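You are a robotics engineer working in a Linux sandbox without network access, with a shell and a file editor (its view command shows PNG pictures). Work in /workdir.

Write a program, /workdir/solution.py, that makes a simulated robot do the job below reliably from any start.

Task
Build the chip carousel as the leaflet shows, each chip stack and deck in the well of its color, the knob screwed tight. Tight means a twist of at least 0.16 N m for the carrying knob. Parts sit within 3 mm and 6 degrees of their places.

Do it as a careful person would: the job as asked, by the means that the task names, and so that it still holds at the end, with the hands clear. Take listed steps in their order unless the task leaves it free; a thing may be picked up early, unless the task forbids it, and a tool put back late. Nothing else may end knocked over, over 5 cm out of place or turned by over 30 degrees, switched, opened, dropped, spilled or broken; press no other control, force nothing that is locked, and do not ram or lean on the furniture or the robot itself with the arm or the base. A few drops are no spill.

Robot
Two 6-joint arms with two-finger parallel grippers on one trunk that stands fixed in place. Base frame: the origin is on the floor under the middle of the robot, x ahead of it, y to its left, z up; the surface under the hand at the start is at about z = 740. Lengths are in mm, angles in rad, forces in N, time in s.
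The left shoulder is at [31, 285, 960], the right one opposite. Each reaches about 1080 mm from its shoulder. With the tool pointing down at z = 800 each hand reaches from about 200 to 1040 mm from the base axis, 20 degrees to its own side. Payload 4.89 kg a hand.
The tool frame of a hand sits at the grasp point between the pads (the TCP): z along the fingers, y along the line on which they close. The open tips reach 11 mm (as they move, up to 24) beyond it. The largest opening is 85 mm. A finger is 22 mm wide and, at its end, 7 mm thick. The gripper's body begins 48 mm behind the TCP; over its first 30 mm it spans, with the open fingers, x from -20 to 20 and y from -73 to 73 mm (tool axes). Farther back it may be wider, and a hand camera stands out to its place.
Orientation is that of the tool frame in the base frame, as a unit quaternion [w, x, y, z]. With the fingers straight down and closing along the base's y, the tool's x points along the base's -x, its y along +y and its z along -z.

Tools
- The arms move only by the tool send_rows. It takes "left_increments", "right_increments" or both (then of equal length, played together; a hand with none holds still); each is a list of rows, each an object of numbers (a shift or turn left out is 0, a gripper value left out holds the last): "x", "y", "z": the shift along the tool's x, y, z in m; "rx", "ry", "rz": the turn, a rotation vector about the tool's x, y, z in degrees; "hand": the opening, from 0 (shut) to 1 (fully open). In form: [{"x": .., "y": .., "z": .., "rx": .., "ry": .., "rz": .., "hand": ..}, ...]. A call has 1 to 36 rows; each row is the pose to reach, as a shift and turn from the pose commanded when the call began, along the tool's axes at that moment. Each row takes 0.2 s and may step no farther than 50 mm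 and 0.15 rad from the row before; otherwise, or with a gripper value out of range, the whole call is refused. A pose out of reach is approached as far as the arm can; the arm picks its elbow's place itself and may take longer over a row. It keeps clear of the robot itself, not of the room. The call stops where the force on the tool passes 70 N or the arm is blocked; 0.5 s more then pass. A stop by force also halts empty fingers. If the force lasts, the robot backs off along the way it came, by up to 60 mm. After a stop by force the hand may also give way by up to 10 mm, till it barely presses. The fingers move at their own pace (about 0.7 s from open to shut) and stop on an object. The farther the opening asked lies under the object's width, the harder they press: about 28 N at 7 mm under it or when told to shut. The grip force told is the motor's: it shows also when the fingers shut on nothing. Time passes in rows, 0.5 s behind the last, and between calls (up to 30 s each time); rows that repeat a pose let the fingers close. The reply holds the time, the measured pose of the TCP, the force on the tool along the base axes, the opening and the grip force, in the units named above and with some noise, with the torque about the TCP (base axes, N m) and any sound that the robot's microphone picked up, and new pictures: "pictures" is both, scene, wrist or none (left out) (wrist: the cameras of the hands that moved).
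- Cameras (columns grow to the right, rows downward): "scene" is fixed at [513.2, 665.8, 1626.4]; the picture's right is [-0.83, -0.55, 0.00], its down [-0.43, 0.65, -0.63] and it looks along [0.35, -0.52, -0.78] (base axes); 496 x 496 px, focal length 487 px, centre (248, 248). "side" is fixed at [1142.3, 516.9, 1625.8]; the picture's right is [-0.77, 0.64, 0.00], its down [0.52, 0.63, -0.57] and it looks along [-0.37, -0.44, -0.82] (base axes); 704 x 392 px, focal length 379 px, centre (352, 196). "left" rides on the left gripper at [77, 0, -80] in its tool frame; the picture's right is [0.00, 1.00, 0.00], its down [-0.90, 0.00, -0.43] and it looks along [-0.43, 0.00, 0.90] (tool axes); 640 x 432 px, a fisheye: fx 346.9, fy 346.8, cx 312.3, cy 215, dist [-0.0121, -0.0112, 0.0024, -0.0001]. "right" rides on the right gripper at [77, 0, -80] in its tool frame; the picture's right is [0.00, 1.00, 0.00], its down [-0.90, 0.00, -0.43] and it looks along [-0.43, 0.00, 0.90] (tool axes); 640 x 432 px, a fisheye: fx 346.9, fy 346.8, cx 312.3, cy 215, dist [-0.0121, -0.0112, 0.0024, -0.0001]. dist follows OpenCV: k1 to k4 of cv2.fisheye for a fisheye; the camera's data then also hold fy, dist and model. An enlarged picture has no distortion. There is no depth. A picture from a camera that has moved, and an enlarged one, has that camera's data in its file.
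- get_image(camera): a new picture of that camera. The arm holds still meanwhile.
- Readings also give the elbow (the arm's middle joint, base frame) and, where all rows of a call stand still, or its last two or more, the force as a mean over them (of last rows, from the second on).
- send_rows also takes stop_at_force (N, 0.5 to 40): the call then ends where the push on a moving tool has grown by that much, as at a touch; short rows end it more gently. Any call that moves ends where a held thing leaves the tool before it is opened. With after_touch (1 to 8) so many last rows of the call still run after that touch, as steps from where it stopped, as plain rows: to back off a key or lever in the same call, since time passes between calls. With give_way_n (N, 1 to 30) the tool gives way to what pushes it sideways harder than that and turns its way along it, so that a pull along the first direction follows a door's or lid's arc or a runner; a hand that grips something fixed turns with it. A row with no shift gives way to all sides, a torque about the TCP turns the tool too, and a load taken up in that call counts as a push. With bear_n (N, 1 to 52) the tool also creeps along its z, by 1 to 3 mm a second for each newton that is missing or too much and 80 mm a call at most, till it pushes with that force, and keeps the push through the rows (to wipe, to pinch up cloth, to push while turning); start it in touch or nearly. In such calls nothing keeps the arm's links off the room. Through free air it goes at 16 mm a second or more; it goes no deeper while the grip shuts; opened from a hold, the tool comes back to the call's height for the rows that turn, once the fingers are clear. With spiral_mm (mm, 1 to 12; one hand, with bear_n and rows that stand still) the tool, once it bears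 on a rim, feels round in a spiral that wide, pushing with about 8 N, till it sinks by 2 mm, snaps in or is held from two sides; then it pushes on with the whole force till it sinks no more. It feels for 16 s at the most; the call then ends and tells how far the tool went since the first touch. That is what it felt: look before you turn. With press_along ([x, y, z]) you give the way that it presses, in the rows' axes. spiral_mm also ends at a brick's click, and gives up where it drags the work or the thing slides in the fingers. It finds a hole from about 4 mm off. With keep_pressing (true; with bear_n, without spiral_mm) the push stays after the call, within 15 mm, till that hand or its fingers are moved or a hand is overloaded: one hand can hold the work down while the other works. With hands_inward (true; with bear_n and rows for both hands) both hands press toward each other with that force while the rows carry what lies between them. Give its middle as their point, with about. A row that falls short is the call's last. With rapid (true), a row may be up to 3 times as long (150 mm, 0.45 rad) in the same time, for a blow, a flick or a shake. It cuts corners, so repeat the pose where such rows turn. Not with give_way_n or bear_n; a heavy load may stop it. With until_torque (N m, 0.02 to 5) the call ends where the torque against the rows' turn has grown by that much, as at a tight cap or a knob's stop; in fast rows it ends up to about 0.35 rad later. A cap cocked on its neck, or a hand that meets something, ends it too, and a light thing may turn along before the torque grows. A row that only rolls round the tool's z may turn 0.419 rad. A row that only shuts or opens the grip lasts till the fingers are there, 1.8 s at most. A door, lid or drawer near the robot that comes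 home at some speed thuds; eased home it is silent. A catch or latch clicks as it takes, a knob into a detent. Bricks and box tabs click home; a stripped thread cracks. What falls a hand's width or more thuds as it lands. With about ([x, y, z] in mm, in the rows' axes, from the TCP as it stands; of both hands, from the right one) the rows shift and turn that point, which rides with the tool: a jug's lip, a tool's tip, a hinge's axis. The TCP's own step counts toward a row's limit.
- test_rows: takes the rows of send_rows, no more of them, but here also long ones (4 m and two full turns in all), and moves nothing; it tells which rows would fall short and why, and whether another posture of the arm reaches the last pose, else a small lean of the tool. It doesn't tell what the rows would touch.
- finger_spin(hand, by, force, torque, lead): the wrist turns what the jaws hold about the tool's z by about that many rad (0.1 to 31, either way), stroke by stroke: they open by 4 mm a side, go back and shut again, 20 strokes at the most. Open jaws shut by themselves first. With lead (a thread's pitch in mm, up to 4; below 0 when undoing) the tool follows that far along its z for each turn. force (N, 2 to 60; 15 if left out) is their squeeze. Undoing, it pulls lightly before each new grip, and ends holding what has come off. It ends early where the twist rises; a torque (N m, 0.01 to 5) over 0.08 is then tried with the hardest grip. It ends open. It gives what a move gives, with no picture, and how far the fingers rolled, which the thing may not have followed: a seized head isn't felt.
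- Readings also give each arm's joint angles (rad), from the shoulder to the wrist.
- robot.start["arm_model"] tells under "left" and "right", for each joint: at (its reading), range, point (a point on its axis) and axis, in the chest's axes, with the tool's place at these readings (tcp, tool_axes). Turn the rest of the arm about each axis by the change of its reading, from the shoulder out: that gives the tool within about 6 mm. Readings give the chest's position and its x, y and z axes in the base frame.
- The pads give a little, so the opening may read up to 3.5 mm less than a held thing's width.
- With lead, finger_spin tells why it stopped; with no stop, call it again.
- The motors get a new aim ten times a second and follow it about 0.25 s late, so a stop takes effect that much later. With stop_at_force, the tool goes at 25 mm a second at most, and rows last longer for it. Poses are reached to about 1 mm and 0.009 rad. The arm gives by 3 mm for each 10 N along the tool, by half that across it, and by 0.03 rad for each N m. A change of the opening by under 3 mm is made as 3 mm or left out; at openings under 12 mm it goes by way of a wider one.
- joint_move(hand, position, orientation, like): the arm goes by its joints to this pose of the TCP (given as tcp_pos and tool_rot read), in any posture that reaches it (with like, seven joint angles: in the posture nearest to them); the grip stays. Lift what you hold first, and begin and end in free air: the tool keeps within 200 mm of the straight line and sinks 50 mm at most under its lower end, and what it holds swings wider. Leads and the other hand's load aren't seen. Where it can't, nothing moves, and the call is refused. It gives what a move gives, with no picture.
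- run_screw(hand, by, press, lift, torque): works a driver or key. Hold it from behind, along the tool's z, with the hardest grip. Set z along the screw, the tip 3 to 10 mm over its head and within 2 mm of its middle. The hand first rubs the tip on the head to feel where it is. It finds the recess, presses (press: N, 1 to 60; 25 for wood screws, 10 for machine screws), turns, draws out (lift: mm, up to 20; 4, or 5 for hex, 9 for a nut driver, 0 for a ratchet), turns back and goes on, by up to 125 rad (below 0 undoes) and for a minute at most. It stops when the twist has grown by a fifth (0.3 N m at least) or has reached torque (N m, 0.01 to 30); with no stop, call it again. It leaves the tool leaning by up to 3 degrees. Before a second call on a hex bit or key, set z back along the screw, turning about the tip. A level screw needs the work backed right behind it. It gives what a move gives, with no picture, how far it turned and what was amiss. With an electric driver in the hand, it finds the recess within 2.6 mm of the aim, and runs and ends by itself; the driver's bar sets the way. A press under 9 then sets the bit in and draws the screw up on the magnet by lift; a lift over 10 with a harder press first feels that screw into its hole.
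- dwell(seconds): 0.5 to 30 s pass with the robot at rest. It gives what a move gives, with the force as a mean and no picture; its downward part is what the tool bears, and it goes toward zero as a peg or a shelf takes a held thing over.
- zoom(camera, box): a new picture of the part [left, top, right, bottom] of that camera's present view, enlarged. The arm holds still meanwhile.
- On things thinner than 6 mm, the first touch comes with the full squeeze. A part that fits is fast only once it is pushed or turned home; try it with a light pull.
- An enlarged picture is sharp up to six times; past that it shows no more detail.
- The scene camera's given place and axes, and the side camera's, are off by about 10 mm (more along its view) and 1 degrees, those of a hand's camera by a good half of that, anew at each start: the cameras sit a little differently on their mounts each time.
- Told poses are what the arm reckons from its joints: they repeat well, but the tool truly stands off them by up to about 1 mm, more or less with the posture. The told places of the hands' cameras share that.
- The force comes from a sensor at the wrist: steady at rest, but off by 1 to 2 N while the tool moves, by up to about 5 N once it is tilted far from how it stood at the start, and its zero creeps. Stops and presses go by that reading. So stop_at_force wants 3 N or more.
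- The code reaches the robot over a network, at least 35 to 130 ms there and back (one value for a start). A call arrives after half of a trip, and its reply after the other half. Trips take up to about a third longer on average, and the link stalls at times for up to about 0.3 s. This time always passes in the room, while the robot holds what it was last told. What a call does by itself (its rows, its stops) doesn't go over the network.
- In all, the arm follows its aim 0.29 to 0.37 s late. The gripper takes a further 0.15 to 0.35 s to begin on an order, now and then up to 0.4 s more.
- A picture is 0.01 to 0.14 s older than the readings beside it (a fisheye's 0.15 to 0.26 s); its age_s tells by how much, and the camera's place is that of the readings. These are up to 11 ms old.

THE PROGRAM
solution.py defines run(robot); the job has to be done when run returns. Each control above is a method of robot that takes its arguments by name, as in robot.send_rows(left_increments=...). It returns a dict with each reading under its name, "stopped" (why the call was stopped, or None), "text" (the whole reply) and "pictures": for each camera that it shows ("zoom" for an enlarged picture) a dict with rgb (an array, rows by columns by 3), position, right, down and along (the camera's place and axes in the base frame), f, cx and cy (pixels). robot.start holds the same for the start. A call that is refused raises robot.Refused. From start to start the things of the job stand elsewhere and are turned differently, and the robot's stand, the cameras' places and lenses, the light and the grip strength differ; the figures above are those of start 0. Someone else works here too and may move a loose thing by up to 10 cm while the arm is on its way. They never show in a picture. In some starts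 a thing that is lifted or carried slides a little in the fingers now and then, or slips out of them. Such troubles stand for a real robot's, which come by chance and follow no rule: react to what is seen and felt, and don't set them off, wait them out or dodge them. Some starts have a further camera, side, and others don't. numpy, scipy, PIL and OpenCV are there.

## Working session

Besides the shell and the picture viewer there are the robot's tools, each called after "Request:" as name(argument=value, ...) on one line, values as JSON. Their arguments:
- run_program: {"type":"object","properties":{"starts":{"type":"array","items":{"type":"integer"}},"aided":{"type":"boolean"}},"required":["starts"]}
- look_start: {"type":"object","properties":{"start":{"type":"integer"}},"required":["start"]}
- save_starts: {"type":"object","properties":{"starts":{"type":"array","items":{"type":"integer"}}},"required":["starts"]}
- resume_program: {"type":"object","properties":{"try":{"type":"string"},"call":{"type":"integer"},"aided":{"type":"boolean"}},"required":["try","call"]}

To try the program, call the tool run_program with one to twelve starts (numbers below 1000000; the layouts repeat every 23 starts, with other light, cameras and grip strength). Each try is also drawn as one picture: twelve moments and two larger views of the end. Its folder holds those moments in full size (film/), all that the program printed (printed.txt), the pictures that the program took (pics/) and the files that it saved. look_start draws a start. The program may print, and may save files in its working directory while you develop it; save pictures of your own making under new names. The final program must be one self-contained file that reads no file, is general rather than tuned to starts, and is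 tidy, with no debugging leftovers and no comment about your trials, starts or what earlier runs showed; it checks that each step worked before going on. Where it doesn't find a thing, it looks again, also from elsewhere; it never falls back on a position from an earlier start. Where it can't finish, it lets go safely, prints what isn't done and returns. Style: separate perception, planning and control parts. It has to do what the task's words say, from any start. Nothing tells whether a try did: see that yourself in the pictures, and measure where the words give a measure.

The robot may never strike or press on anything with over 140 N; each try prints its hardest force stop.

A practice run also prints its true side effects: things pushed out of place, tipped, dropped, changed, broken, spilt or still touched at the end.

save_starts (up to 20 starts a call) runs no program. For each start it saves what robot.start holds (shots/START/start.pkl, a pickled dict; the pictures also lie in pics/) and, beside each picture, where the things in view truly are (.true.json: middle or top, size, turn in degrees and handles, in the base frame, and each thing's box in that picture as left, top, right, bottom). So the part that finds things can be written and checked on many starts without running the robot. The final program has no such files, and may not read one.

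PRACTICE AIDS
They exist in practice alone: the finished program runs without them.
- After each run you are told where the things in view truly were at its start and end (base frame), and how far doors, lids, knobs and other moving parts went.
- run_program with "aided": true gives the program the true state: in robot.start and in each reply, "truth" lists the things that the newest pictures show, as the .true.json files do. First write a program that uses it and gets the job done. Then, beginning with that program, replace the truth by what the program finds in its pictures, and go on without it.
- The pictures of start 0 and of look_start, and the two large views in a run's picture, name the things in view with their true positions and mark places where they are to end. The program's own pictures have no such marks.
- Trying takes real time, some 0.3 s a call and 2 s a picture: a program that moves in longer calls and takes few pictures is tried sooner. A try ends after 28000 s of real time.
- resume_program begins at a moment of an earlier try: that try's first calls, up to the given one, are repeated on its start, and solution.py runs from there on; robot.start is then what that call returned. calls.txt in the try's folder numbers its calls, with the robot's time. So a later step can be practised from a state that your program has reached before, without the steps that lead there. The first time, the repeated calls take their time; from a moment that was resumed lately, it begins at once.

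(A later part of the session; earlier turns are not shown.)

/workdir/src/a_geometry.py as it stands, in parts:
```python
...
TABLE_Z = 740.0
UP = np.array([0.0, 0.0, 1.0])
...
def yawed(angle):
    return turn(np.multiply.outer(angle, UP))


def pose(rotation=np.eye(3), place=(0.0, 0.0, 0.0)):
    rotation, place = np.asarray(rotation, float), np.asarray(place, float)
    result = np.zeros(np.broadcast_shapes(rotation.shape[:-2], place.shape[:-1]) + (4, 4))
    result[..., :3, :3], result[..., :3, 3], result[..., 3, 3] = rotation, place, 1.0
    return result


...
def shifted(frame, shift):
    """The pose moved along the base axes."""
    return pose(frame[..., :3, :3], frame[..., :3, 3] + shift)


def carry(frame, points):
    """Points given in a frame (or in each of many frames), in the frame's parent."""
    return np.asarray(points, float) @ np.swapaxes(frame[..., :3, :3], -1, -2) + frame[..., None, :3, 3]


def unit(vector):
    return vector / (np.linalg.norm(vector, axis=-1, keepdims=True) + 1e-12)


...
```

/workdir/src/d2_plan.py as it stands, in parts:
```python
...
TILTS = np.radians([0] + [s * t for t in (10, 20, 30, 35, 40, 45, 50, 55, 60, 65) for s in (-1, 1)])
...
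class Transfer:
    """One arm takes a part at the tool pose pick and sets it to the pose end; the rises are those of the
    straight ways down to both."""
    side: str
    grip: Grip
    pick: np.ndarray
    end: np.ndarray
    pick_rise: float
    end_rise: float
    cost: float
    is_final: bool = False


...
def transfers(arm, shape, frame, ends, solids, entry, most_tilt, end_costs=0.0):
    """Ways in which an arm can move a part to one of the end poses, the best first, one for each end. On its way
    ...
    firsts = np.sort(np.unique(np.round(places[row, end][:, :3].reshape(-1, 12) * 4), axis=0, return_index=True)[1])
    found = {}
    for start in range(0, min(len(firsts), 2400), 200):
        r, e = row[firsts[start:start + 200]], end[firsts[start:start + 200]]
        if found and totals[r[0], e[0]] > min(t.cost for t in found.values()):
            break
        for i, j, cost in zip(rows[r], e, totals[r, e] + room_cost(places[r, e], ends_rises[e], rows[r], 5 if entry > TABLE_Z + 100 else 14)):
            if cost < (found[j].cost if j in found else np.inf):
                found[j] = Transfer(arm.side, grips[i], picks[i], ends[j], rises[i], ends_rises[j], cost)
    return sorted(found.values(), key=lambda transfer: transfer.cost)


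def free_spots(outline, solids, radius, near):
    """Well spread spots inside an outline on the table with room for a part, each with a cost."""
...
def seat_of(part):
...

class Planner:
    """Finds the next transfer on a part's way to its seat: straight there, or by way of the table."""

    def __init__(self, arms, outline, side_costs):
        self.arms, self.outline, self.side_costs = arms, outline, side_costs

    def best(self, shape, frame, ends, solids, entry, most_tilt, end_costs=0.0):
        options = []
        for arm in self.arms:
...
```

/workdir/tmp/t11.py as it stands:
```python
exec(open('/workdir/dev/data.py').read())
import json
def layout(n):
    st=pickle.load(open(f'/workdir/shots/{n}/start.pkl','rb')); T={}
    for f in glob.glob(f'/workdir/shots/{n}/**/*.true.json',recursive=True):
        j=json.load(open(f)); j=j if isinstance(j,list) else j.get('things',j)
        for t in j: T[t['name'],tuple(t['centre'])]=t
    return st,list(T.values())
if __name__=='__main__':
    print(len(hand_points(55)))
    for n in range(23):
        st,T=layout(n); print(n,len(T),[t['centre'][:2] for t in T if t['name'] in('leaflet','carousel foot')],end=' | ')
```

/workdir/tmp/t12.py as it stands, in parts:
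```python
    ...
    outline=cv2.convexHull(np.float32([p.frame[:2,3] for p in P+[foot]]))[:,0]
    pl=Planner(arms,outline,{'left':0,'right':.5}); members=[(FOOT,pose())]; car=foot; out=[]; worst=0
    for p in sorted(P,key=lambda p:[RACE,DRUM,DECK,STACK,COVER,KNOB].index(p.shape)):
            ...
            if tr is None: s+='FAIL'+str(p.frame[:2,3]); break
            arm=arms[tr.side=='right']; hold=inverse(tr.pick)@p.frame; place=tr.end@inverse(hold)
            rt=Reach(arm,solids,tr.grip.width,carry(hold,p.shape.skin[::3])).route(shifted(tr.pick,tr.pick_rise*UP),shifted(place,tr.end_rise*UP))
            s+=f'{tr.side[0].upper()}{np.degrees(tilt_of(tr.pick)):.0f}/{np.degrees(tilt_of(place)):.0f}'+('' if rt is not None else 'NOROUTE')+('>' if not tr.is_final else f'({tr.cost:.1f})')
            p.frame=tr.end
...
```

```bash
cd /workdir && python - <<'E'
s=open('src/d2_plan.py').read()
a=s.index('class Planner:')
s=s[:a]+'''def equivalents(shape, frame):
    """The poses that a resting part may as well be said to have, turned as its resting attitudes are."""
    axis = frame[:3, 2]
    if shape.is_round and abs(axis[2]) < 0.95:
        across = unit(np.cross(UP, axis))
        return [pose(np.stack([np.cross(across, axis), across, axis], axis=1), frame[:3, 3])]
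    if shape is DECK:
        frames = [frame @ pose(np.diag(signs)) for signs in ((1, 1, 1), (1, -1, -1), (-1, 1, -1), (-1, -1, 1))]
        return [f for f in frames if (shape.rests[:, 2, :3] @ f[2, :3]).max() > 0.5][:1 if abs(axis[2]) > 0.9 else 2]
    return [frame]


class Planner:
    """Finds the next transfer on a part's way to its seat: straight there, or by way of the table."""

    STOP_COST = 0.8

    def __init__(self, arms, outline):
        self.arms, self.outline = arms, outline

    def options(self, shape, frame, ends, solids, entry, most_tilt, end_costs, right_cost):
        found = [transfer for arm in self.arms if np.linalg.norm(frame[:2, 3] - arm.base[:2]) < 1150
                 for start in equivalents(shape, frame)
                 for transfer in transfers(arm, shape, start, ends, solids, entry, most_tilt,
                                           end_costs + right_cost * (arm.side == "right"))]
        return sorted(found, key=lambda transfer: transfer.cost)

    def to_seat(self, part, frame, carousel, solids):
        """The best transfer to the seat, if there is one. The left arm is preferred: it saves changing arms."""
        seat = seat_of(part)
        found = self.options(part.shape, frame, seat.ends(carousel), solids, TABLE_Z + SPINDLE_TOP, seat.most_tilt, 0.0, 1.2)
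        return [replace(transfer, is_final=True) for transfer in found[:1]]

    def to_table(self, shape, frame, rests, solids, near):
        """Transfers to free spots, the best for each spot and attitude. A part is laid with its top toward the robot."""
        radius = np.linalg.norm((carry(rests, shape.skin) - carry(rests, [shape.middle]))[..., :2], axis=-1).max()
        spots = free_spots(self.outline, solids, radius, near)
        if not spots:
            return []
        attitudes = (pose(yawed(np.arange(24) * np.pi / 12))[:, None] @ rests).reshape(-1, 4, 4)
        ends = np.concatenate([shifted(attitudes, spot) for spot, _ in spots])
        costs = np.repeat([cost for _, cost in spots], len(attitudes)) + 0.8 * (ends[:, 0, 2] + 1 - ends[:, 2, 2])
        found = self.options(shape, frame, ends, solids, TABLE_Z + 10, TILTS.max(), costs + self.STOP_COST, 0.2)
        return sorted({(*t.end[:2, 3].round(-1), t.end[2, 2].round()): t for t in found[::-1]}.values(), key=lambda t: t.cost)

    def next_transfer(self, part, frame, carousel, solids, most_stops=2):
        """The first transfer of a cheap way to the seat, with the whole way's cost; None if there is no way."""
        ways = self.to_seat(part, frame, carousel, solids)
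        for stops in range(1, most_stops + 1):
            if ways and min(way.cost for way in ways) < 2.0 * stops:
                break
            rests = part.shape.rests[:1] if stops == 1 else part.shape.rests[1:]
            for first in self.to_table(part.shape, frame, rests, solids, (frame + carousel)[:3, 3] / 2)[:4] if len(rests) else ():
                if not ways or first.cost + 0.3 < min(way.cost for way in ways):
                    then = self.next_transfer(part, first.end, carousel, solids, stops - 1)
                    ways += [replace(first, cost=first.cost + then.cost)] if then else []
        return min(ways, key=lambda way: way.cost, default=None)
'''
s=s.replace("    grip: Grip\n    pick: np.ndarray\n    end: np.ndarray\n","    grip: Grip\n    start: np.ndarray\n    pick: np.ndarray\n    end: np.ndarray\n")
s=s.replace("Transfer(arm.side, grips[i], picks[i],","Transfer(arm.side, grips[i], frame, picks[i],")
s=s.replace('''"""One arm takes a part at the tool pose pick and sets it to the pose end; the rises are those of the
    straight ways down to both."""''','''"""One arm takes a part from the pose start, its tool at pick, and sets it to the pose end; the rises are
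    those of the straight ways down to both."""''')
open('src/d2_plan.py','w').write(s)
s=open('tmp/t12.py').read()
s=s.replace(",{'left':0,'right':.5}","").replace("@p.frame; place","@tr.start; place").replace("+('>' if not tr.is_final else f'({tr.cost:.1f})')","+('>' if not tr.is_final else '')")
open('tmp/t12.py','w').write(s)
E
export OMP_NUM_THREADS=1; (python tmp/t12.py $(seq 0 2 22) > tmp/o1.txt 2>&1 &) ; timeout 550 python tmp/t12.py $(seq 1 2 21) > tmp/o2.txt 2>&1; sleep 40; cat tmp/o1.txt tmp/o2.txt | sed 's/>L0\/0//g; s/stac://g' | sort -n
```

```text
0 19s/6 race:L40/40 drum:L0/0 deck:L20/20 deck:R0/0>L10/10 L30/60 L40/50>L10/10 R50/40 L40/50 L40/50 R10/10>L50/40 cove:L0/0 knob:L30/30
1 22s/5 race:L40/40 drum:L0/0 deck:L0/0 deck:L10/10 L40/50 L45/45 R0/0>L45/45 R0/0>L45/45 L35/55 R45/45 cove:L0/0 knob:L0/0
2 19s/2 race:L40/40 drum:L0/0 deck:L0/0 deck:R0/0 L40/50 R45/45 R40/50 R45/45 L30/60 R30/60 cove:L0/0 knob:L0/0
3 19s/5 race:L40/40 drum:L0/0 deck:L0/0 deck:L0/0 L45/45 R30/60 R40/50 L40/50 L0/0>L45/45 R50/40 cove:L0/0 knob:L0/0
4 20s/5 race:L40/40 drum:L0/0 deck:L0/0 deck:L20/20 L30/60 L40/50 L10/10>L45/45 L10/10>L45/45 L45/45 L40/50 cove:L0/0 knob:L0/0
5 19s/5 race:L40/40 drum:L0/0 deck:R10/10 deck:L0/0 R40/50 R30/30>L45/45 L45/45 L40/50 L40/50 L40/50 cove:L0/0 knob:L10/10NOROUTE
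6 20s/4 race:L40/40 drum:L0/0 deck:L0/0 deck:L0/0 L45/45 L10/10>L40/50 L35/55 L0/0>L45/45 L45/45 L40/50 cove:L0/0 knob:L0/0
7 10s/1 race:L40/40 drum:L0/0 deck:L0/0 deck:R0/0 R40/50>L10/10 R40/50>L10/10 FAIL[961. -73.] L45/45 R30/60 L50/40 cove:L20/20 knob:R0/0
8 9s/1 race:L40/40 drum:L0/0 deck:L20/20 deck:R20/20 L45/45>L10/10 L45/45 L40/50 FAIL[1011.   72.] L45/45 L45/45 cove:L10/10 knob:L0/0
9 27s/5 race:L40/40 drum:L0/0 deck:L10/10 deck:L10/10 L35/55 R35/35>L45/45 R45/45 L10/10>L45/45 R0/0>R50/40 R40/50 cove:L0/0 knob:L0/0
10 19s/6 race:L40/40 drum:L0/0 deck:L0/0 deck:L0/0 L30/60 R30/60 L45/45 L40/50 L35/55 R20/20>L45/45 cove:L0/0 knob:L0/0
11 22s/6 race:L40/40 drum:L0/0 deck:L10/10 deck:L0/0 R10/10>L50/40 R40/50 R40/50 L10/10>L45/45 L40/50 L40/50 cove:L10/10 knob:L20/20
12 19s/5 race:L40/40 drum:L0/0 deck:L0/0 deck:L20/20 L30/60 R50/40 L40/50 L0/0>L45/45 L40/50 L30/60 cove:L0/0 knob:L0/0
13 17s/5 race:L40/40 drum:L0/0 deck:L0/0 deck:R0/0 R40/50 R45/45 R30/60>L10/10 R0/0>R45/45>L10/10 L40/50 L40/50 cove:L0/0 knob:L0/0
14 19s/6 race:L40/40 drum:L0/0 deck:L10/10 deck:L0/0 L45/45 R30/60>L10/10 L40/50 R20/20>L45/45 R35/55 R30/60 cove:L0/0 knob:L0/0
15 23s/4 race:L40/40 drum:L0/0 deck:R30/30 deck:L0/0 L40/50 L0/0>L45/45 R40/50>L10/10 R50/50>R40/50>L10/10 R45/45 L20/20>L45/45 cove:L10/10 knob:R0/0
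16 28s/8 race:L40/40 drum:L0/0 deck:L0/0 deck:L0/0 L40/50 R45/45 L40/50 L0/0>L45/45 L40/50 L10/10>L45/45 cove:L0/0 knob:L0/0
17 15s/1 race:L40/40 drum:L0/0 deck:R50/50 deck:L0/0 L40/50 R40/40>L45/45 L35/55 L45/45 L30/60 L40/50 cove:L10/10 knob:R10/10
18 27s/5 race:L40/40 drum:L0/0 deck:L0/0 deck:L0/0 L40/50 L30/30>L45/45 R35/55 R45/45>L45/45 R40/50 L10/10>L45/45 cove:L0/0 knob:L0/0
19 17s/4 race:L40/40 drum:L0/0 deck:L20/20 deck:L10/10 L35/55 L40/50 L0/0>L45/45 L45/45 R40/50 L30/60 cove:L0/0 knob:L0/0
20 17s/3 race:L40/40 drum:L0/0 deck:R20/20 deck:L0/0 L40/50 L20/20>L45/45 R40/50 L40/50>L10/10 R35/55 L0/0>L45/45 cove:L10/10 knob:L10/10
21 19s/6 race:L40/40 drum:L0/0 deck:L20/20 deck:L0/0 L40/50 L45/45 L30/60 R45/45 L30/60 L10/10>L50/40 cove:L0/0 knob:L10/10
22 17s/5 race:L40/40 drum:L0/0 deck:L0/0 deck:L0/0 R35/55 R40/50>L10/10 R40/50 R45/45 R0/0>R45/45 L35/55 cove:L0/0 knob:L0/0
```

```bash
cd /workdir && ls -la . src dev tmp | head -100 && cat src/a_geometry.py src/b_shapes.py
```

```text
.:
total 56
drwxr-xr-x  9 agent agent  4096 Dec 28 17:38 .
drwxr-xr-x 22 root  root   4096 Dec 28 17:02 ..
drwxr-xr-x  2 agent agent  4096 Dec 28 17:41 dev
drwxr-xr-x  2 agent agent  4096 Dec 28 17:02 pics
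drwxr-xr-x 18 agent agent  4096 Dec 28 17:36 runs
drwxr-xr-x 25 agent agent  4096 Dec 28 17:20 shots
-rw-r--r--  1 agent agent 13234 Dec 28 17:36 solution.py
drwxr-xr-x  2 agent agent  4096 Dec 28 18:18 src
drwxr-xr-x  3 agent agent  4096 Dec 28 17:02 start0
drwxr-xr-x  2 agent agent  4096 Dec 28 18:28 tmp

dev:
total 36
drwxr-xr-x 2 agent agent 4096 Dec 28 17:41 .
drwxr-xr-x 9 agent agent 4096 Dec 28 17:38 ..
-rw-r--r-- 1 agent agent 3109 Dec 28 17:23 base.py
-rw-r--r-- 1 agent agent 4183 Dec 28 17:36 collect.py
-rw-r--r-- 1 agent agent 2684 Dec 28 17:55 data.py
-rw-r--r-- 1 agent agent 4259 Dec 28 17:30 meas.py
-rw-r--r-- 1 agent agent  692 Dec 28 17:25 mont.py

src:
total 80
drwxr-xr-x 2 agent agent  4096 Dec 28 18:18 .
drwxr-xr-x 9 agent agent  4096 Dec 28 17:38 ..
-rw-r--r-- 1 agent agent  5736 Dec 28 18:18 a_geometry.py
-rw-r--r-- 1 agent agent 13085 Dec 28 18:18 b_shapes.py
-rw-r--r-- 1 agent agent 10368 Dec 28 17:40 c1_fit.py
-rw-r--r-- 1 agent agent 10161 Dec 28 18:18 c2_find.py
-rw-r--r-- 1 agent agent  3762 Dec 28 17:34 d1_kinematics.py
-rw-r--r-- 1 agent agent 17228 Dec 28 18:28 d2_plan.py

tmp:
total 11312
drwxr-xr-x 2 agent agent    4096 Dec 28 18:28 .
drwxr-xr-x 9 agent agent    4096 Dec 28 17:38 ..
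-rw-r--r-- 1 agent agent 1521738 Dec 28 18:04 a.png
-rw-r--r-- 1 agent agent 1548880 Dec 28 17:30 b.png
-rw-r--r-- 1 agent agent     994 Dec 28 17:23 k.py
-rw-r--r-- 1 agent agent 4374709 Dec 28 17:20 m0.png
-rw-r--r-- 1 agent agent 4004019 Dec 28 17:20 m1.png
-rw-r--r-- 1 agent agent    1466 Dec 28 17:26 m1.py
-rw-r--r-- 1 agent agent    1516 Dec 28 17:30 m2.py
-rw-r--r-- 1 agent agent     543 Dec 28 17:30 m3.py
-rw-r--r-- 1 agent agent     780 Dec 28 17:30 m4.py
-rw-r--r-- 1 agent agent    2708 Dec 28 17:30 m5.py
-rw-r--r-- 1 agent agent     610 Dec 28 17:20 mont.py
-rw-r--r-- 1 agent agent    4429 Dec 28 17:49 mounts.pkl
-rw-r--r-- 1 agent agent    2232 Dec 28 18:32 o1.txt
-rw-r--r-- 1 agent agent    2095 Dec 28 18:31 o2.txt
-rw-r--r-- 1 agent agent     276 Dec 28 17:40 t1.py
-rw-r--r-- 1 agent agent     339 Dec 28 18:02 t10.py
-rw-r--r-- 1 agent agent     582 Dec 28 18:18 t11.py
-rw-r--r-- 1 agent agent    2299 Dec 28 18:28 t12.py
-rw-r--r-- 1 agent agent     356 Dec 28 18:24 t13.py
-rw-r--r-- 1 agent agent     541 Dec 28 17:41 t2.py
-rw-r--r-- 1 agent agent    1142 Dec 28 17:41 t3.py
-rw-r--r-- 1 agent agent    2874 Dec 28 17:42 t4.py
-rw-r--r-- 1 agent agent     206 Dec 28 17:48 t5.py
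-rw-r--r-- 1 agent agent    3024 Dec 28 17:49 t6.py
-rw-r--r-- 1 agent agent    1220 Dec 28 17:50 t7.py
-rw-r--r-- 1 agent agent     546 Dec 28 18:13 t8.py
-rw-r--r-- 1 agent agent     660 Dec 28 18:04 t9.py
-rw-r--r-- 1 agent agent     547 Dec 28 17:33 tk.py
-rw-r--r-- 1 agent agent     545 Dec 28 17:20 tr.py
-rw-r--r-- 1 agent agent     668 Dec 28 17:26 x0.pkl
-rw-r--r-- 1 agent agent     668 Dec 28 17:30 x1.pkl
"""Build the chip carousel: ball race, drum, decks, chip stacks, cover and knob, in the leaflet's order.

The file has six parts: geometry, the parts' shapes, perception, planning, control and the job.
Lengths are in mm, angles in rad, forces in N; a pose is a 4 x 4 matrix in the base frame.
"""
import itertools
import math
from dataclasses import dataclass, replace
from functools import cached_property, lru_cache

import cv2
import numpy as np
from scipy.spatial.transform import Rotation

# ======================================================================================================
# Geometry
# ======================================================================================================

TABLE_Z = 740.0
UP = np.array([0.0, 0.0, 1.0])
TOOL_DOWN = np.diag([-1.0, 1.0, -1.0])


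def turn(vector):
    """The rotation matrix of a rotation vector (or of an array of them)."""
    return Rotation.from_rotvec(np.reshape(vector, (-1, 3))).as_matrix().reshape(np.shape(vector) + (3,))


def turn_vector(matrix):
    return Rotation.from_matrix(np.reshape(matrix, (-1, 3, 3))).as_rotvec().reshape(np.shape(matrix)[:-1])


def yawed(angle):
    return turn(np.multiply.outer(angle, UP))


def pose(rotation=np.eye(3), place=(0.0, 0.0, 0.0)):
    rotation, place = np.asarray(rotation, float), np.asarray(place, float)
    result = np.zeros(np.broadcast_shapes(rotation.shape[:-2], place.shape[:-1]) + (4, 4))
    result[..., :3, :3], result[..., :3, 3], result[..., 3, 3] = rotation, place, 1.0
    return result


def inverse(frame):
    return np.linalg.inv(frame)


def shifted(frame, shift):
    """The pose moved along the base axes."""
    return pose(frame[..., :3, :3], frame[..., :3, 3] + shift)


def carry(frame, points):
    """Points given in a frame (or in each of many frames), in the frame's parent."""
    return np.asarray(points, float) @ np.swapaxes(frame[..., :3, :3], -1, -2) + frame[..., None, :3, 3]


def unit(vector):
    return vector / (np.linalg.norm(vector, axis=-1, keepdims=True) + 1e-12)


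def dot(a, b):
    return np.sum(a * b, axis=-1)


def aligned(a, b):
    """The least rotation that takes direction a to direction b."""
    axis = np.cross(a, b)
    return turn(unit(axis) * math.atan2(np.linalg.norm(axis), np.dot(a, b)))


def gap_between(a, b):
    """Distance and angle between two poses."""
    return np.linalg.norm(a[:3, 3] - b[:3, 3]), np.linalg.norm(turn_vector(a[:3, :3].T @ b[:3, :3]))


def ring(count, start=0.0):
    """Unit vectors evenly spread round the z axis."""
    angle = start + np.arange(count) * 2 * np.pi / count
    return np.stack([np.cos(angle), np.sin(angle), np.zeros(count)], axis=-1)


def grid(*axes):
    return np.stack(np.meshgrid(*axes, indexing="ij"), axis=-1).reshape(-1, len(axes))


class Solid:
    """A box, or a cylinder along its own z, given by its middle's pose and its half sizes."""

    def __init__(self, frame, half, is_round):
        self.frame, self.half, self.is_round = frame, np.asarray(half, float), is_round

    def moved(self, frame):
        return Solid(frame @ self.frame, self.half, self.is_round)

    @cached_property
    def bounds(self):
        """The lowest and highest corner of an upright box round the solid."""
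        reach = np.abs(self.frame[:3, :3]) @ self.half
        return self.frame[:3, 3] - reach, self.frame[:3, 3] + reach

    def local(self, points):
        return (points - self.frame[:3, 3]) @ self.frame[:3, :3]

    def distance(self, points):
        """Signed distance from the surface."""
        p = np.abs(self.local(points))
        if self.is_round:
            excess = [np.hypot(p[..., 0], p[..., 1]) - self.half[0], p[..., 2] - self.half[2]]
        else:
            excess = [p[..., i] - self.half[i] for i in range(3)]
        outside = np.sqrt(sum(np.maximum(e, 0) ** 2 for e in excess))
        return outside + np.minimum(np.maximum.reduce(excess), 0)

    def hides(self, eye, points, grown=0.0):
        """Whether the solid, grown by a margin, cuts the lines from the eye to the points."""
        start, half = self.local(eye), self.half + grown
        way = self.local(points) - start + 1e-9
        near, far = np.zeros(way.shape[:-1]), np.ones(way.shape[:-1])
        for i in [2] if self.is_round else range(3):
            a, b = (-half[i] - start[i]) / way[..., i], (half[i] - start[i]) / way[..., i]
            near, far = np.maximum(near, np.minimum(a, b)), np.minimum(far, np.maximum(a, b))
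        if self.is_round:
            square, middle = dot(way[..., :2], way[..., :2]), -way[..., :2] @ start[:2]
            root = np.sqrt(np.maximum(middle ** 2 - square * (start[:2] @ start[:2] - half[0] ** 2), 0))
            near, far = np.maximum(near, (middle - root) / square), np.minimum(far, (middle + root) / square)
        return near < far

    def skin(self, spacing):
        """Points on the surface."""
        x, y, z = (np.linspace(-h, h, 2 + int(2 * h / spacing)) for h in self.half)
        if self.is_round:
            rim = ring(max(8, int(2 * np.pi * self.half[0] / spacing))) * self.half[0]
            disc = grid(x, y, z[[0, -1]])
            points = np.vstack([rim + h * UP for h in z] + [disc[np.hypot(disc[:, 0], disc[:, 1]) < self.half[0]]])
        else:
            points = grid(x, y, z)
            points = points[(np.abs(points) > self.half - 1e-6).any(axis=1)]
        return carry(self.frame, points)


def cylinder(radius, low, high, at=(0.0, 0.0)):
    return Solid(pose(place=[at[0], at[1], (low + high) / 2]), [radius, radius, (high - low) / 2], True)


def box(low, high):
    low, high = np.array(low, float), np.array(high, float)
    return Solid(pose(place=(low + high) / 2), np.abs(high - low) / 2, False)


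# ======================================================================================================
# Shapes of the parts and of the hand
# ======================================================================================================

LIGHTER, DARKER, ANY = np.full(3, 3 ** -0.5), np.full(3, -3 ** -0.5), np.zeros(3)
WARMER = np.array([0.8, 0.3, -0.52])
X_AXIS, Y_AXIS = np.eye(3)[:2]


def edge_table(points, along, across, contrast=ANY, wall=ANY):
    """Points on an edge, each with the edge's direction, the way across it, and how the colour before the
    edge differs from that behind it. With a wall's normal, a point counts only where that wall faces the camera."""
    return np.stack(np.broadcast_arrays(points, along, across, contrast, wall), axis=1).astype(float)


def circle(radius, z, contrast=ANY, at=(0.0, 0.0), facing=0.0, across=None):
    out = ring(int(np.clip(radius * 2.5, 16, 90)), 0.1)
    return edge_table(out * radius + [at[0], at[1], z], np.cross(UP, out), out if across is None else across,
                      contrast, out * facing)


def line(a, b, across, contrast=ANY, spacing=4.0):
    a, b = np.array(a, float), np.array(b, float)
    count = max(3, int(np.linalg.norm(b - a) / spacing))
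    return edge_table(a + np.outer((np.arange(count) + 1) / (count + 1), b - a), unit(b - a), across, contrast)


def rectangle(half_x, half_y, z, contrast=ANY, at=(0.0, 0.0)):
    corners = np.array([[1, 1, 0], [-1, 1, 0], [-1, -1, 0], [1, -1, 0]]) * [half_x, half_y, 0] + [at[0], at[1], z]
    return np.vstack([line(a, b, np.cross(unit(b - a), UP), contrast)
                      for a, b in zip(corners, np.roll(corners, -1, axis=0))])


@dataclass
class Patch:
    """Points on a surface, with its normals, that should show a tone ("own": the part's colour) or lack it."""
    tone: str
    points: np.ndarray
    normals: np.ndarray
    wanted: bool = True


def disc(tone, radii, z, count=10, wanted=True, at=(0.0, 0.0), normal=UP):
    points = np.vstack([ring(count, i) * r + [at[0], at[1], z] for i, r in enumerate(radii)])
    return Patch(tone, points, normal + 0 * points, wanted)


def band(tone, radius, heights, count=10, wanted=True):
    normals = np.vstack([ring(count, i) for i, _ in enumerate(heights)])
    return Patch(tone, normals * radius + np.outer(np.repeat(heights, count), UP), normals, wanted)


@dataclass
class Grip:
    """A place to hold a part: the point between the pads, the closing axis (None: any way round), the width,
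    and how far the tips reach past the point. The tips stay above the floor, a height on the upright part."""
    point: tuple
    axis: object
    width: float
    depth: float
    floor: float = -np.inf


class Shape:
    """A kind of thing: solids for contact and hiding, edges and barrels (radius, low, high) to fit, patches
    to search for, the attitudes in which it rests (upright first) and the grips that it offers."""

    def __init__(self, solids, edges, patches, barrels=(), rests=(), grips=(), is_round=True, period=np.pi):
        self.solids, self.edges, self.patches, self.barrels = solids, np.vstack(edges), patches, barrels
        self.grips, self.is_round, self.period = grips, is_round, period
        self.skin = np.vstack([s.skin(9.0) for s in solids])
        self.middle = (self.skin.min(axis=0) + self.skin.max(axis=0)) / 2
        self.radius = np.linalg.norm(self.skin - self.middle, axis=1).max()
        self.rests = np.array([pose(r, -(self.skin @ r[2]).min() * UP) for r in [np.eye(3), *rests]])

    def edges_seen_from(self, eye):
        """The table of edge points that the shape itself doesn't hide from an eye given in its frame."""
        tables = [self.edges[dot(self.edges[:, 4], eye - self.edges[:, 0]) >= 0]]
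        for radius, low, high in self.barrels:
            away = math.hypot(eye[0], eye[1])
            for sign in (-1, 1) if away > 1.5 * radius else ():
                out = yawed(math.atan2(eye[1], eye[0]) + sign * math.acos(radius / away))[:, 0]
                tables.append(line(out * radius + low * UP, out * radius + high * UP, out, ANY, 2.5))
        return self.unhidden(np.vstack(tables), eye)

    def unhidden(self, table, eye):
        for solid in self.solids:
            table = table[~solid.hides(eye, table[:, 0] + 1.5 * unit(eye - table[:, 0]), -0.7)]
        return table


SPINDLE_TOP, FOOT_TOP, RACE_HEIGHT, TUBE_TOP, COVER_HEIGHT = 156.0, 18.0, 10.0, 100.0, 16.0
WELL_RIM, WELL_FLOOR = 34.0, 6.0
WELLS = dict(zip(("white", "red", "blue", "green", "yellow", "black"), ring(6)[:, :2] * 73.9))
SLOTS = {"blue": np.array([0.0, 29.0]), "red": np.array([0.0, -29.0])}
DECK_HALF = np.array([29.3, 9.0, 45.3])
ON_SIDE, ON_FACE, OVERTURNED = turn(Y_AXIS * np.pi / 2), turn(X_AXIS * np.pi / 2), turn(Y_AXIS * np.pi)

FOOT = Shape(
    solids=[cylinder(90, 0, 11), cylinder(55, 0, FOOT_TOP - 1), cylinder(5, 0, 144), cylinder(4, 0, SPINDLE_TOP)],
    edges=[circle(89.4, 11, DARKER, facing=-1), circle(89.7, 0, DARKER, facing=1)],
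    barrels=[(5, 45, 142), (4, 145, 153)],
    patches=[disc("black", (50, 70), 15), disc("black", (83,), 11, 20), disc("plain", (99,), 5, 20)])
RACE = Shape(
    solids=[cylinder(27, 0, RACE_HEIGHT)],
    edges=[circle(26.9, RACE_HEIGHT, LIGHTER), circle(5.7, RACE_HEIGHT, DARKER, facing=1)],
    patches=[disc("light", (13, 18), 10), disc("light", (23,), 10, 16), disc("light", (33,), 10, 16, wanted=False),
             disc("light", (1.5,), 10, 3, wanted=False)],
    grips=[Grip((0, 0, 5), None, 54, 11, floor=1.5)])
DRUM = Shape(
    solids=[cylinder(99, 0, WELL_FLOOR), cylinder(11, 0, TUBE_TOP)]
    + [cylinder(24.5, 0, WELL_RIM, at) for at in WELLS.values()]
    + [box([-33.4, y - 13.5, 0], [33.4, y + 13.5, WELL_RIM]) for _, y in SLOTS.values()],
    edges=[circle(98.8, WELL_FLOOR, DARKER, facing=-1), circle(98.8, 0, DARKER, facing=1),
           circle(11.1, TUBE_TOP), circle(5.5, TUBE_TOP - 0.8, DARKER)]
    + [circle(r, WELL_RIM, contrast, at) for at in WELLS.values() for r, contrast in ((24.45, ANY), (22, DARKER))]
    + [rectangle(33.4, 13.5, WELL_RIM, LIGHTER, at) for at in SLOTS.values()],
    barrels=[(11, 45, 98)],
    patches=[disc("brown", (30, 60), 20), disc("brown", (91,), 6, 24), disc("brown", (112,), 10, 24, wanted=False)],
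    grips=[Grip((0, 0, 87), None, 22, 13)], is_round=False, period=0.01)
DECK = Shape(
    solids=[box(-DECK_HALF, DECK_HALF)],
    edges=[rectangle(*DECK_HALF[:2], s * DECK_HALF[2]) for s in (-1, 1)]
    + [line(c - DECK_HALF * UP, c + DECK_HALF * UP, c) for c in grid([-1, 1], [-1, 1], [0]) * DECK_HALF],
    patches=[Patch("own", grid(np.linspace(-26, 26, 5), [-9, 9], np.linspace(-42, 42, 5)),
                   grid(np.zeros(5), [-1, 1], np.zeros(5))),
             Patch("own", np.vstack([grid([-29, 29], [-5, 5], np.linspace(-42, 42, 5)),
                                     grid(np.linspace(-26, 26, 5), [-5, 5], [-45, 45])]),
                   np.vstack([grid([-1, 1], [0, 0], np.zeros(5)), grid(np.zeros(5), [0, 0], [-1, 1])])),
             Patch("own", grid([-36, 36], [-14, 14], [-52, 0, 52]), np.zeros((12, 3)), wanted=False)],
    rests=[ON_FACE, ON_SIDE],
    grips=[Grip((0, 0, z), axis, width, 14) for z in (31, 0) for axis, width in ((X_AXIS, 58.6), (Y_AXIS, 18))],
    is_round=False)
STACK = Shape(
    solids=[cylinder(19.5, -41.5, 41.5)],
    edges=[edge for s in (-1, 1) for edge in (circle(19.6, s * 41.5), circle(11.5, s * 41.5, DARKER),
                                              circle(19.6, s * 38.3, DARKER, facing=1, across=s * UP),
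                                              circle(19.6, s * 18.0, LIGHTER, facing=1, across=s * UP))],
    barrels=[(19.45, -41, 41)],
    patches=[band("paper", 19.5, (-14, -8, 8, 14)), band("own", 19.5, (22, 28, 35)),
             band("own", 19.5, (-22, -28, -35)), band("own", 19.5, (-14, 14), wanted=False)],
    rests=[ON_SIDE],
    grips=[Grip((0, 0, 26), None, 39, 14), Grip((0, 0, 10), None, 39, 11), Grip((0, 0, 0), None, 39, 11),
           Grip((0, 0, -10), None, 39, 11)])
COVER = Shape(
    solids=[cylinder(60, 0, 4), cylinder(16, 0, COVER_HEIGHT)],
    edges=[circle(59.8, 4, DARKER, facing=-1), circle(59.8, 0, DARKER, facing=1),
           circle(53.1, 4, WARMER), circle(49.75, 4, -WARMER), circle(16, COVER_HEIGHT)],
    patches=[disc("black", (22, 42), 4), disc("black", (51.4,), 4, 16, wanted=False), disc("dark", (54,), 4, 16),
             disc("dark", (68,), 2, 16, wanted=False)],
    grips=[Grip((0, 0, 10), None, 32, 11, floor=5.5)])
KNOB = Shape(
    solids=[cylinder(16, 0, 21), cylinder(12, 0, 26)],
    edges=[circle(15.2, 22.1, facing=-1), circle(16, 19.5, facing=1), circle(16, 0, facing=1)],
    barrels=[(16, 1, 19)],
    patches=[disc("gold", (6, 12), 23, normal=ANY), band("gold", 15, (4, 14)),
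             disc("gold", (25,), 13, wanted=False, normal=ANY)],
    rests=[ON_SIDE, OVERTURNED],
    grips=[Grip((0, 0, 14), None, 32, 11, floor=3.0)], period=2 * np.pi)


def leaflet_shape():
    """The leaflet's board, which leans back from its lower edge; it is known by its darkest drawings."""
    sheet = pose(turn(X_AXIS * math.radians(57.5)))

    def patch(wanted, *spots):
        points = np.vstack([ring(8) * r + [x, y, 0] for x, y, r in spots])
        return Patch("dark", carry(sheet, points), sheet[:3, 2] + 0 * points, wanted)

    return Shape(solids=[box([-212, -2, -120], [212, 316, 0]).moved(sheet)],
                 edges=[circle(34, 0, DARKER, (100, 47)) @ sheet[:3, :3].T], is_round=False, period=np.pi / 3,
                 patches=[patch(True, (100, 47, 14), (100, 47, 30)), patch(True, (-100, 48, 12), (-100, 48, 27)),
                          patch(True, (-152, 208, 16), (-80, 197, 8), (-15, 197, 8), (50, 222, 20)),
                          patch(False, (100, 47, 45)), patch(False, (-100, 48, 47)),
                          patch(False, (-170, 50, 20), (0, 45, 25), (170, 50, 20), (150, 135, 30))])


LEAFLET = leaflet_shape()
LEAFLET.rests = pose(yawed(-2 * np.pi / 3))[None]


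class Assembly(Shape):
    """The carousel as built so far: its members' shapes, each with its pose on the foot."""

    def __init__(self, members):
        self.members = members
        base, seat = max(members, key=lambda member: member[0] is DRUM)
        super().__init__([solid.moved(at) for shape, at in members for solid in shape.solids], [base.edges],
                         [Patch(p.tone, carry(seat, p.points), p.normals, p.wanted) for p in base.patches],
                         is_round=base.is_round, period=base.period)

    def edges_seen_from(self, eye):
        tables = []
        for shape, at in self.members:
            table = shape.edges_seen_from(carry(inverse(at), [eye])[0])
            table[:, [0, 1, 2, 4]] = table[:, [0, 1, 2, 4]] @ at[:3, :3].T
            table[:, 0] += at[:3, 3]
            tables.append(table)
        return self.unhidden(np.vstack(tables), eye)


CAMERA_MOUNT = pose(turn([0, -math.radians(25.5), 0]) @ yawed(np.pi / 2), [77.0, 0.0, -80.0])
FULL_OPENING = 85.0


def tip_reach(opening):
    """How far the finger tips reach beyond the TCP; they swing forward as they shut."""
    return math.sqrt(57.15 ** 2 - (opening / 2 - 5.2) ** 2) - 32.5


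def finger_solids(opening):
    """The fingers with their links and the palm, in the tool frame."""
    tip, face = tip_reach(opening), opening / 2
    solids = [box([-20, -45, -100], [20, 45, -47])]
    for s in (-1, 1):
        solids += [box([-11, s * face, tip - 38], [11, s * (face + 7), tip]),
                   box([-9, s * face, tip - 38], [9, s * (face + 13), tip - 6]),
                   box([-15, s * face, tip - 58], [15, s * (face + 32), tip - 37]),
                   box([-18, s * 5, -95], [18, s * (62 + 0.13 * opening), tip - 56])]
    return solids


@lru_cache(None)
def hand_points(opening):
    """Points on the hand's surface in the tool frame, each with a radius of allowance as its fourth value."""
    fingers = finger_solids(opening)
    body = [box([-58, -15, -125], [-32, 15, -82]), box([62, -12, -119], [97, 12, -84]), box([35, -12, -150], [75, 12, -110])]
    rows = [(0, 0, z, radius) for z, radius in ((-115, 44), (-140, 44), (-165, 44), (-190, 48), (-215, 50))]
    for solid in fingers + body:
        is_finger = solid.half[0] < 12 and solid in fingers
        points = solid.skin(8.0 if is_finger else 15.0)
        outside = np.min([other.distance(points) for other in fingers], axis=0) > -1
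        rows += [(*point, 0.0 if is_finger else 2.0) for point in points[outside]]
    return np.array(rows)


class Part:
    """One thing on the table. Its pose is None while it isn't known."""

    def __init__(self, name, shape, colour=None):
        self.name, self.shape, self.colour, self.frame = name, shape, colour, None

    @property
    def solids(self):
        return [] if self.frame is None else [solid.moved(self.frame) for solid in self.shape.solids]

    @property
    def middle(self):
        return carry(self.frame, [self.shape.middle])[0]

    def tone_of(self, patch):
        return self.colour if patch.tone == "own" else patch.tone
```

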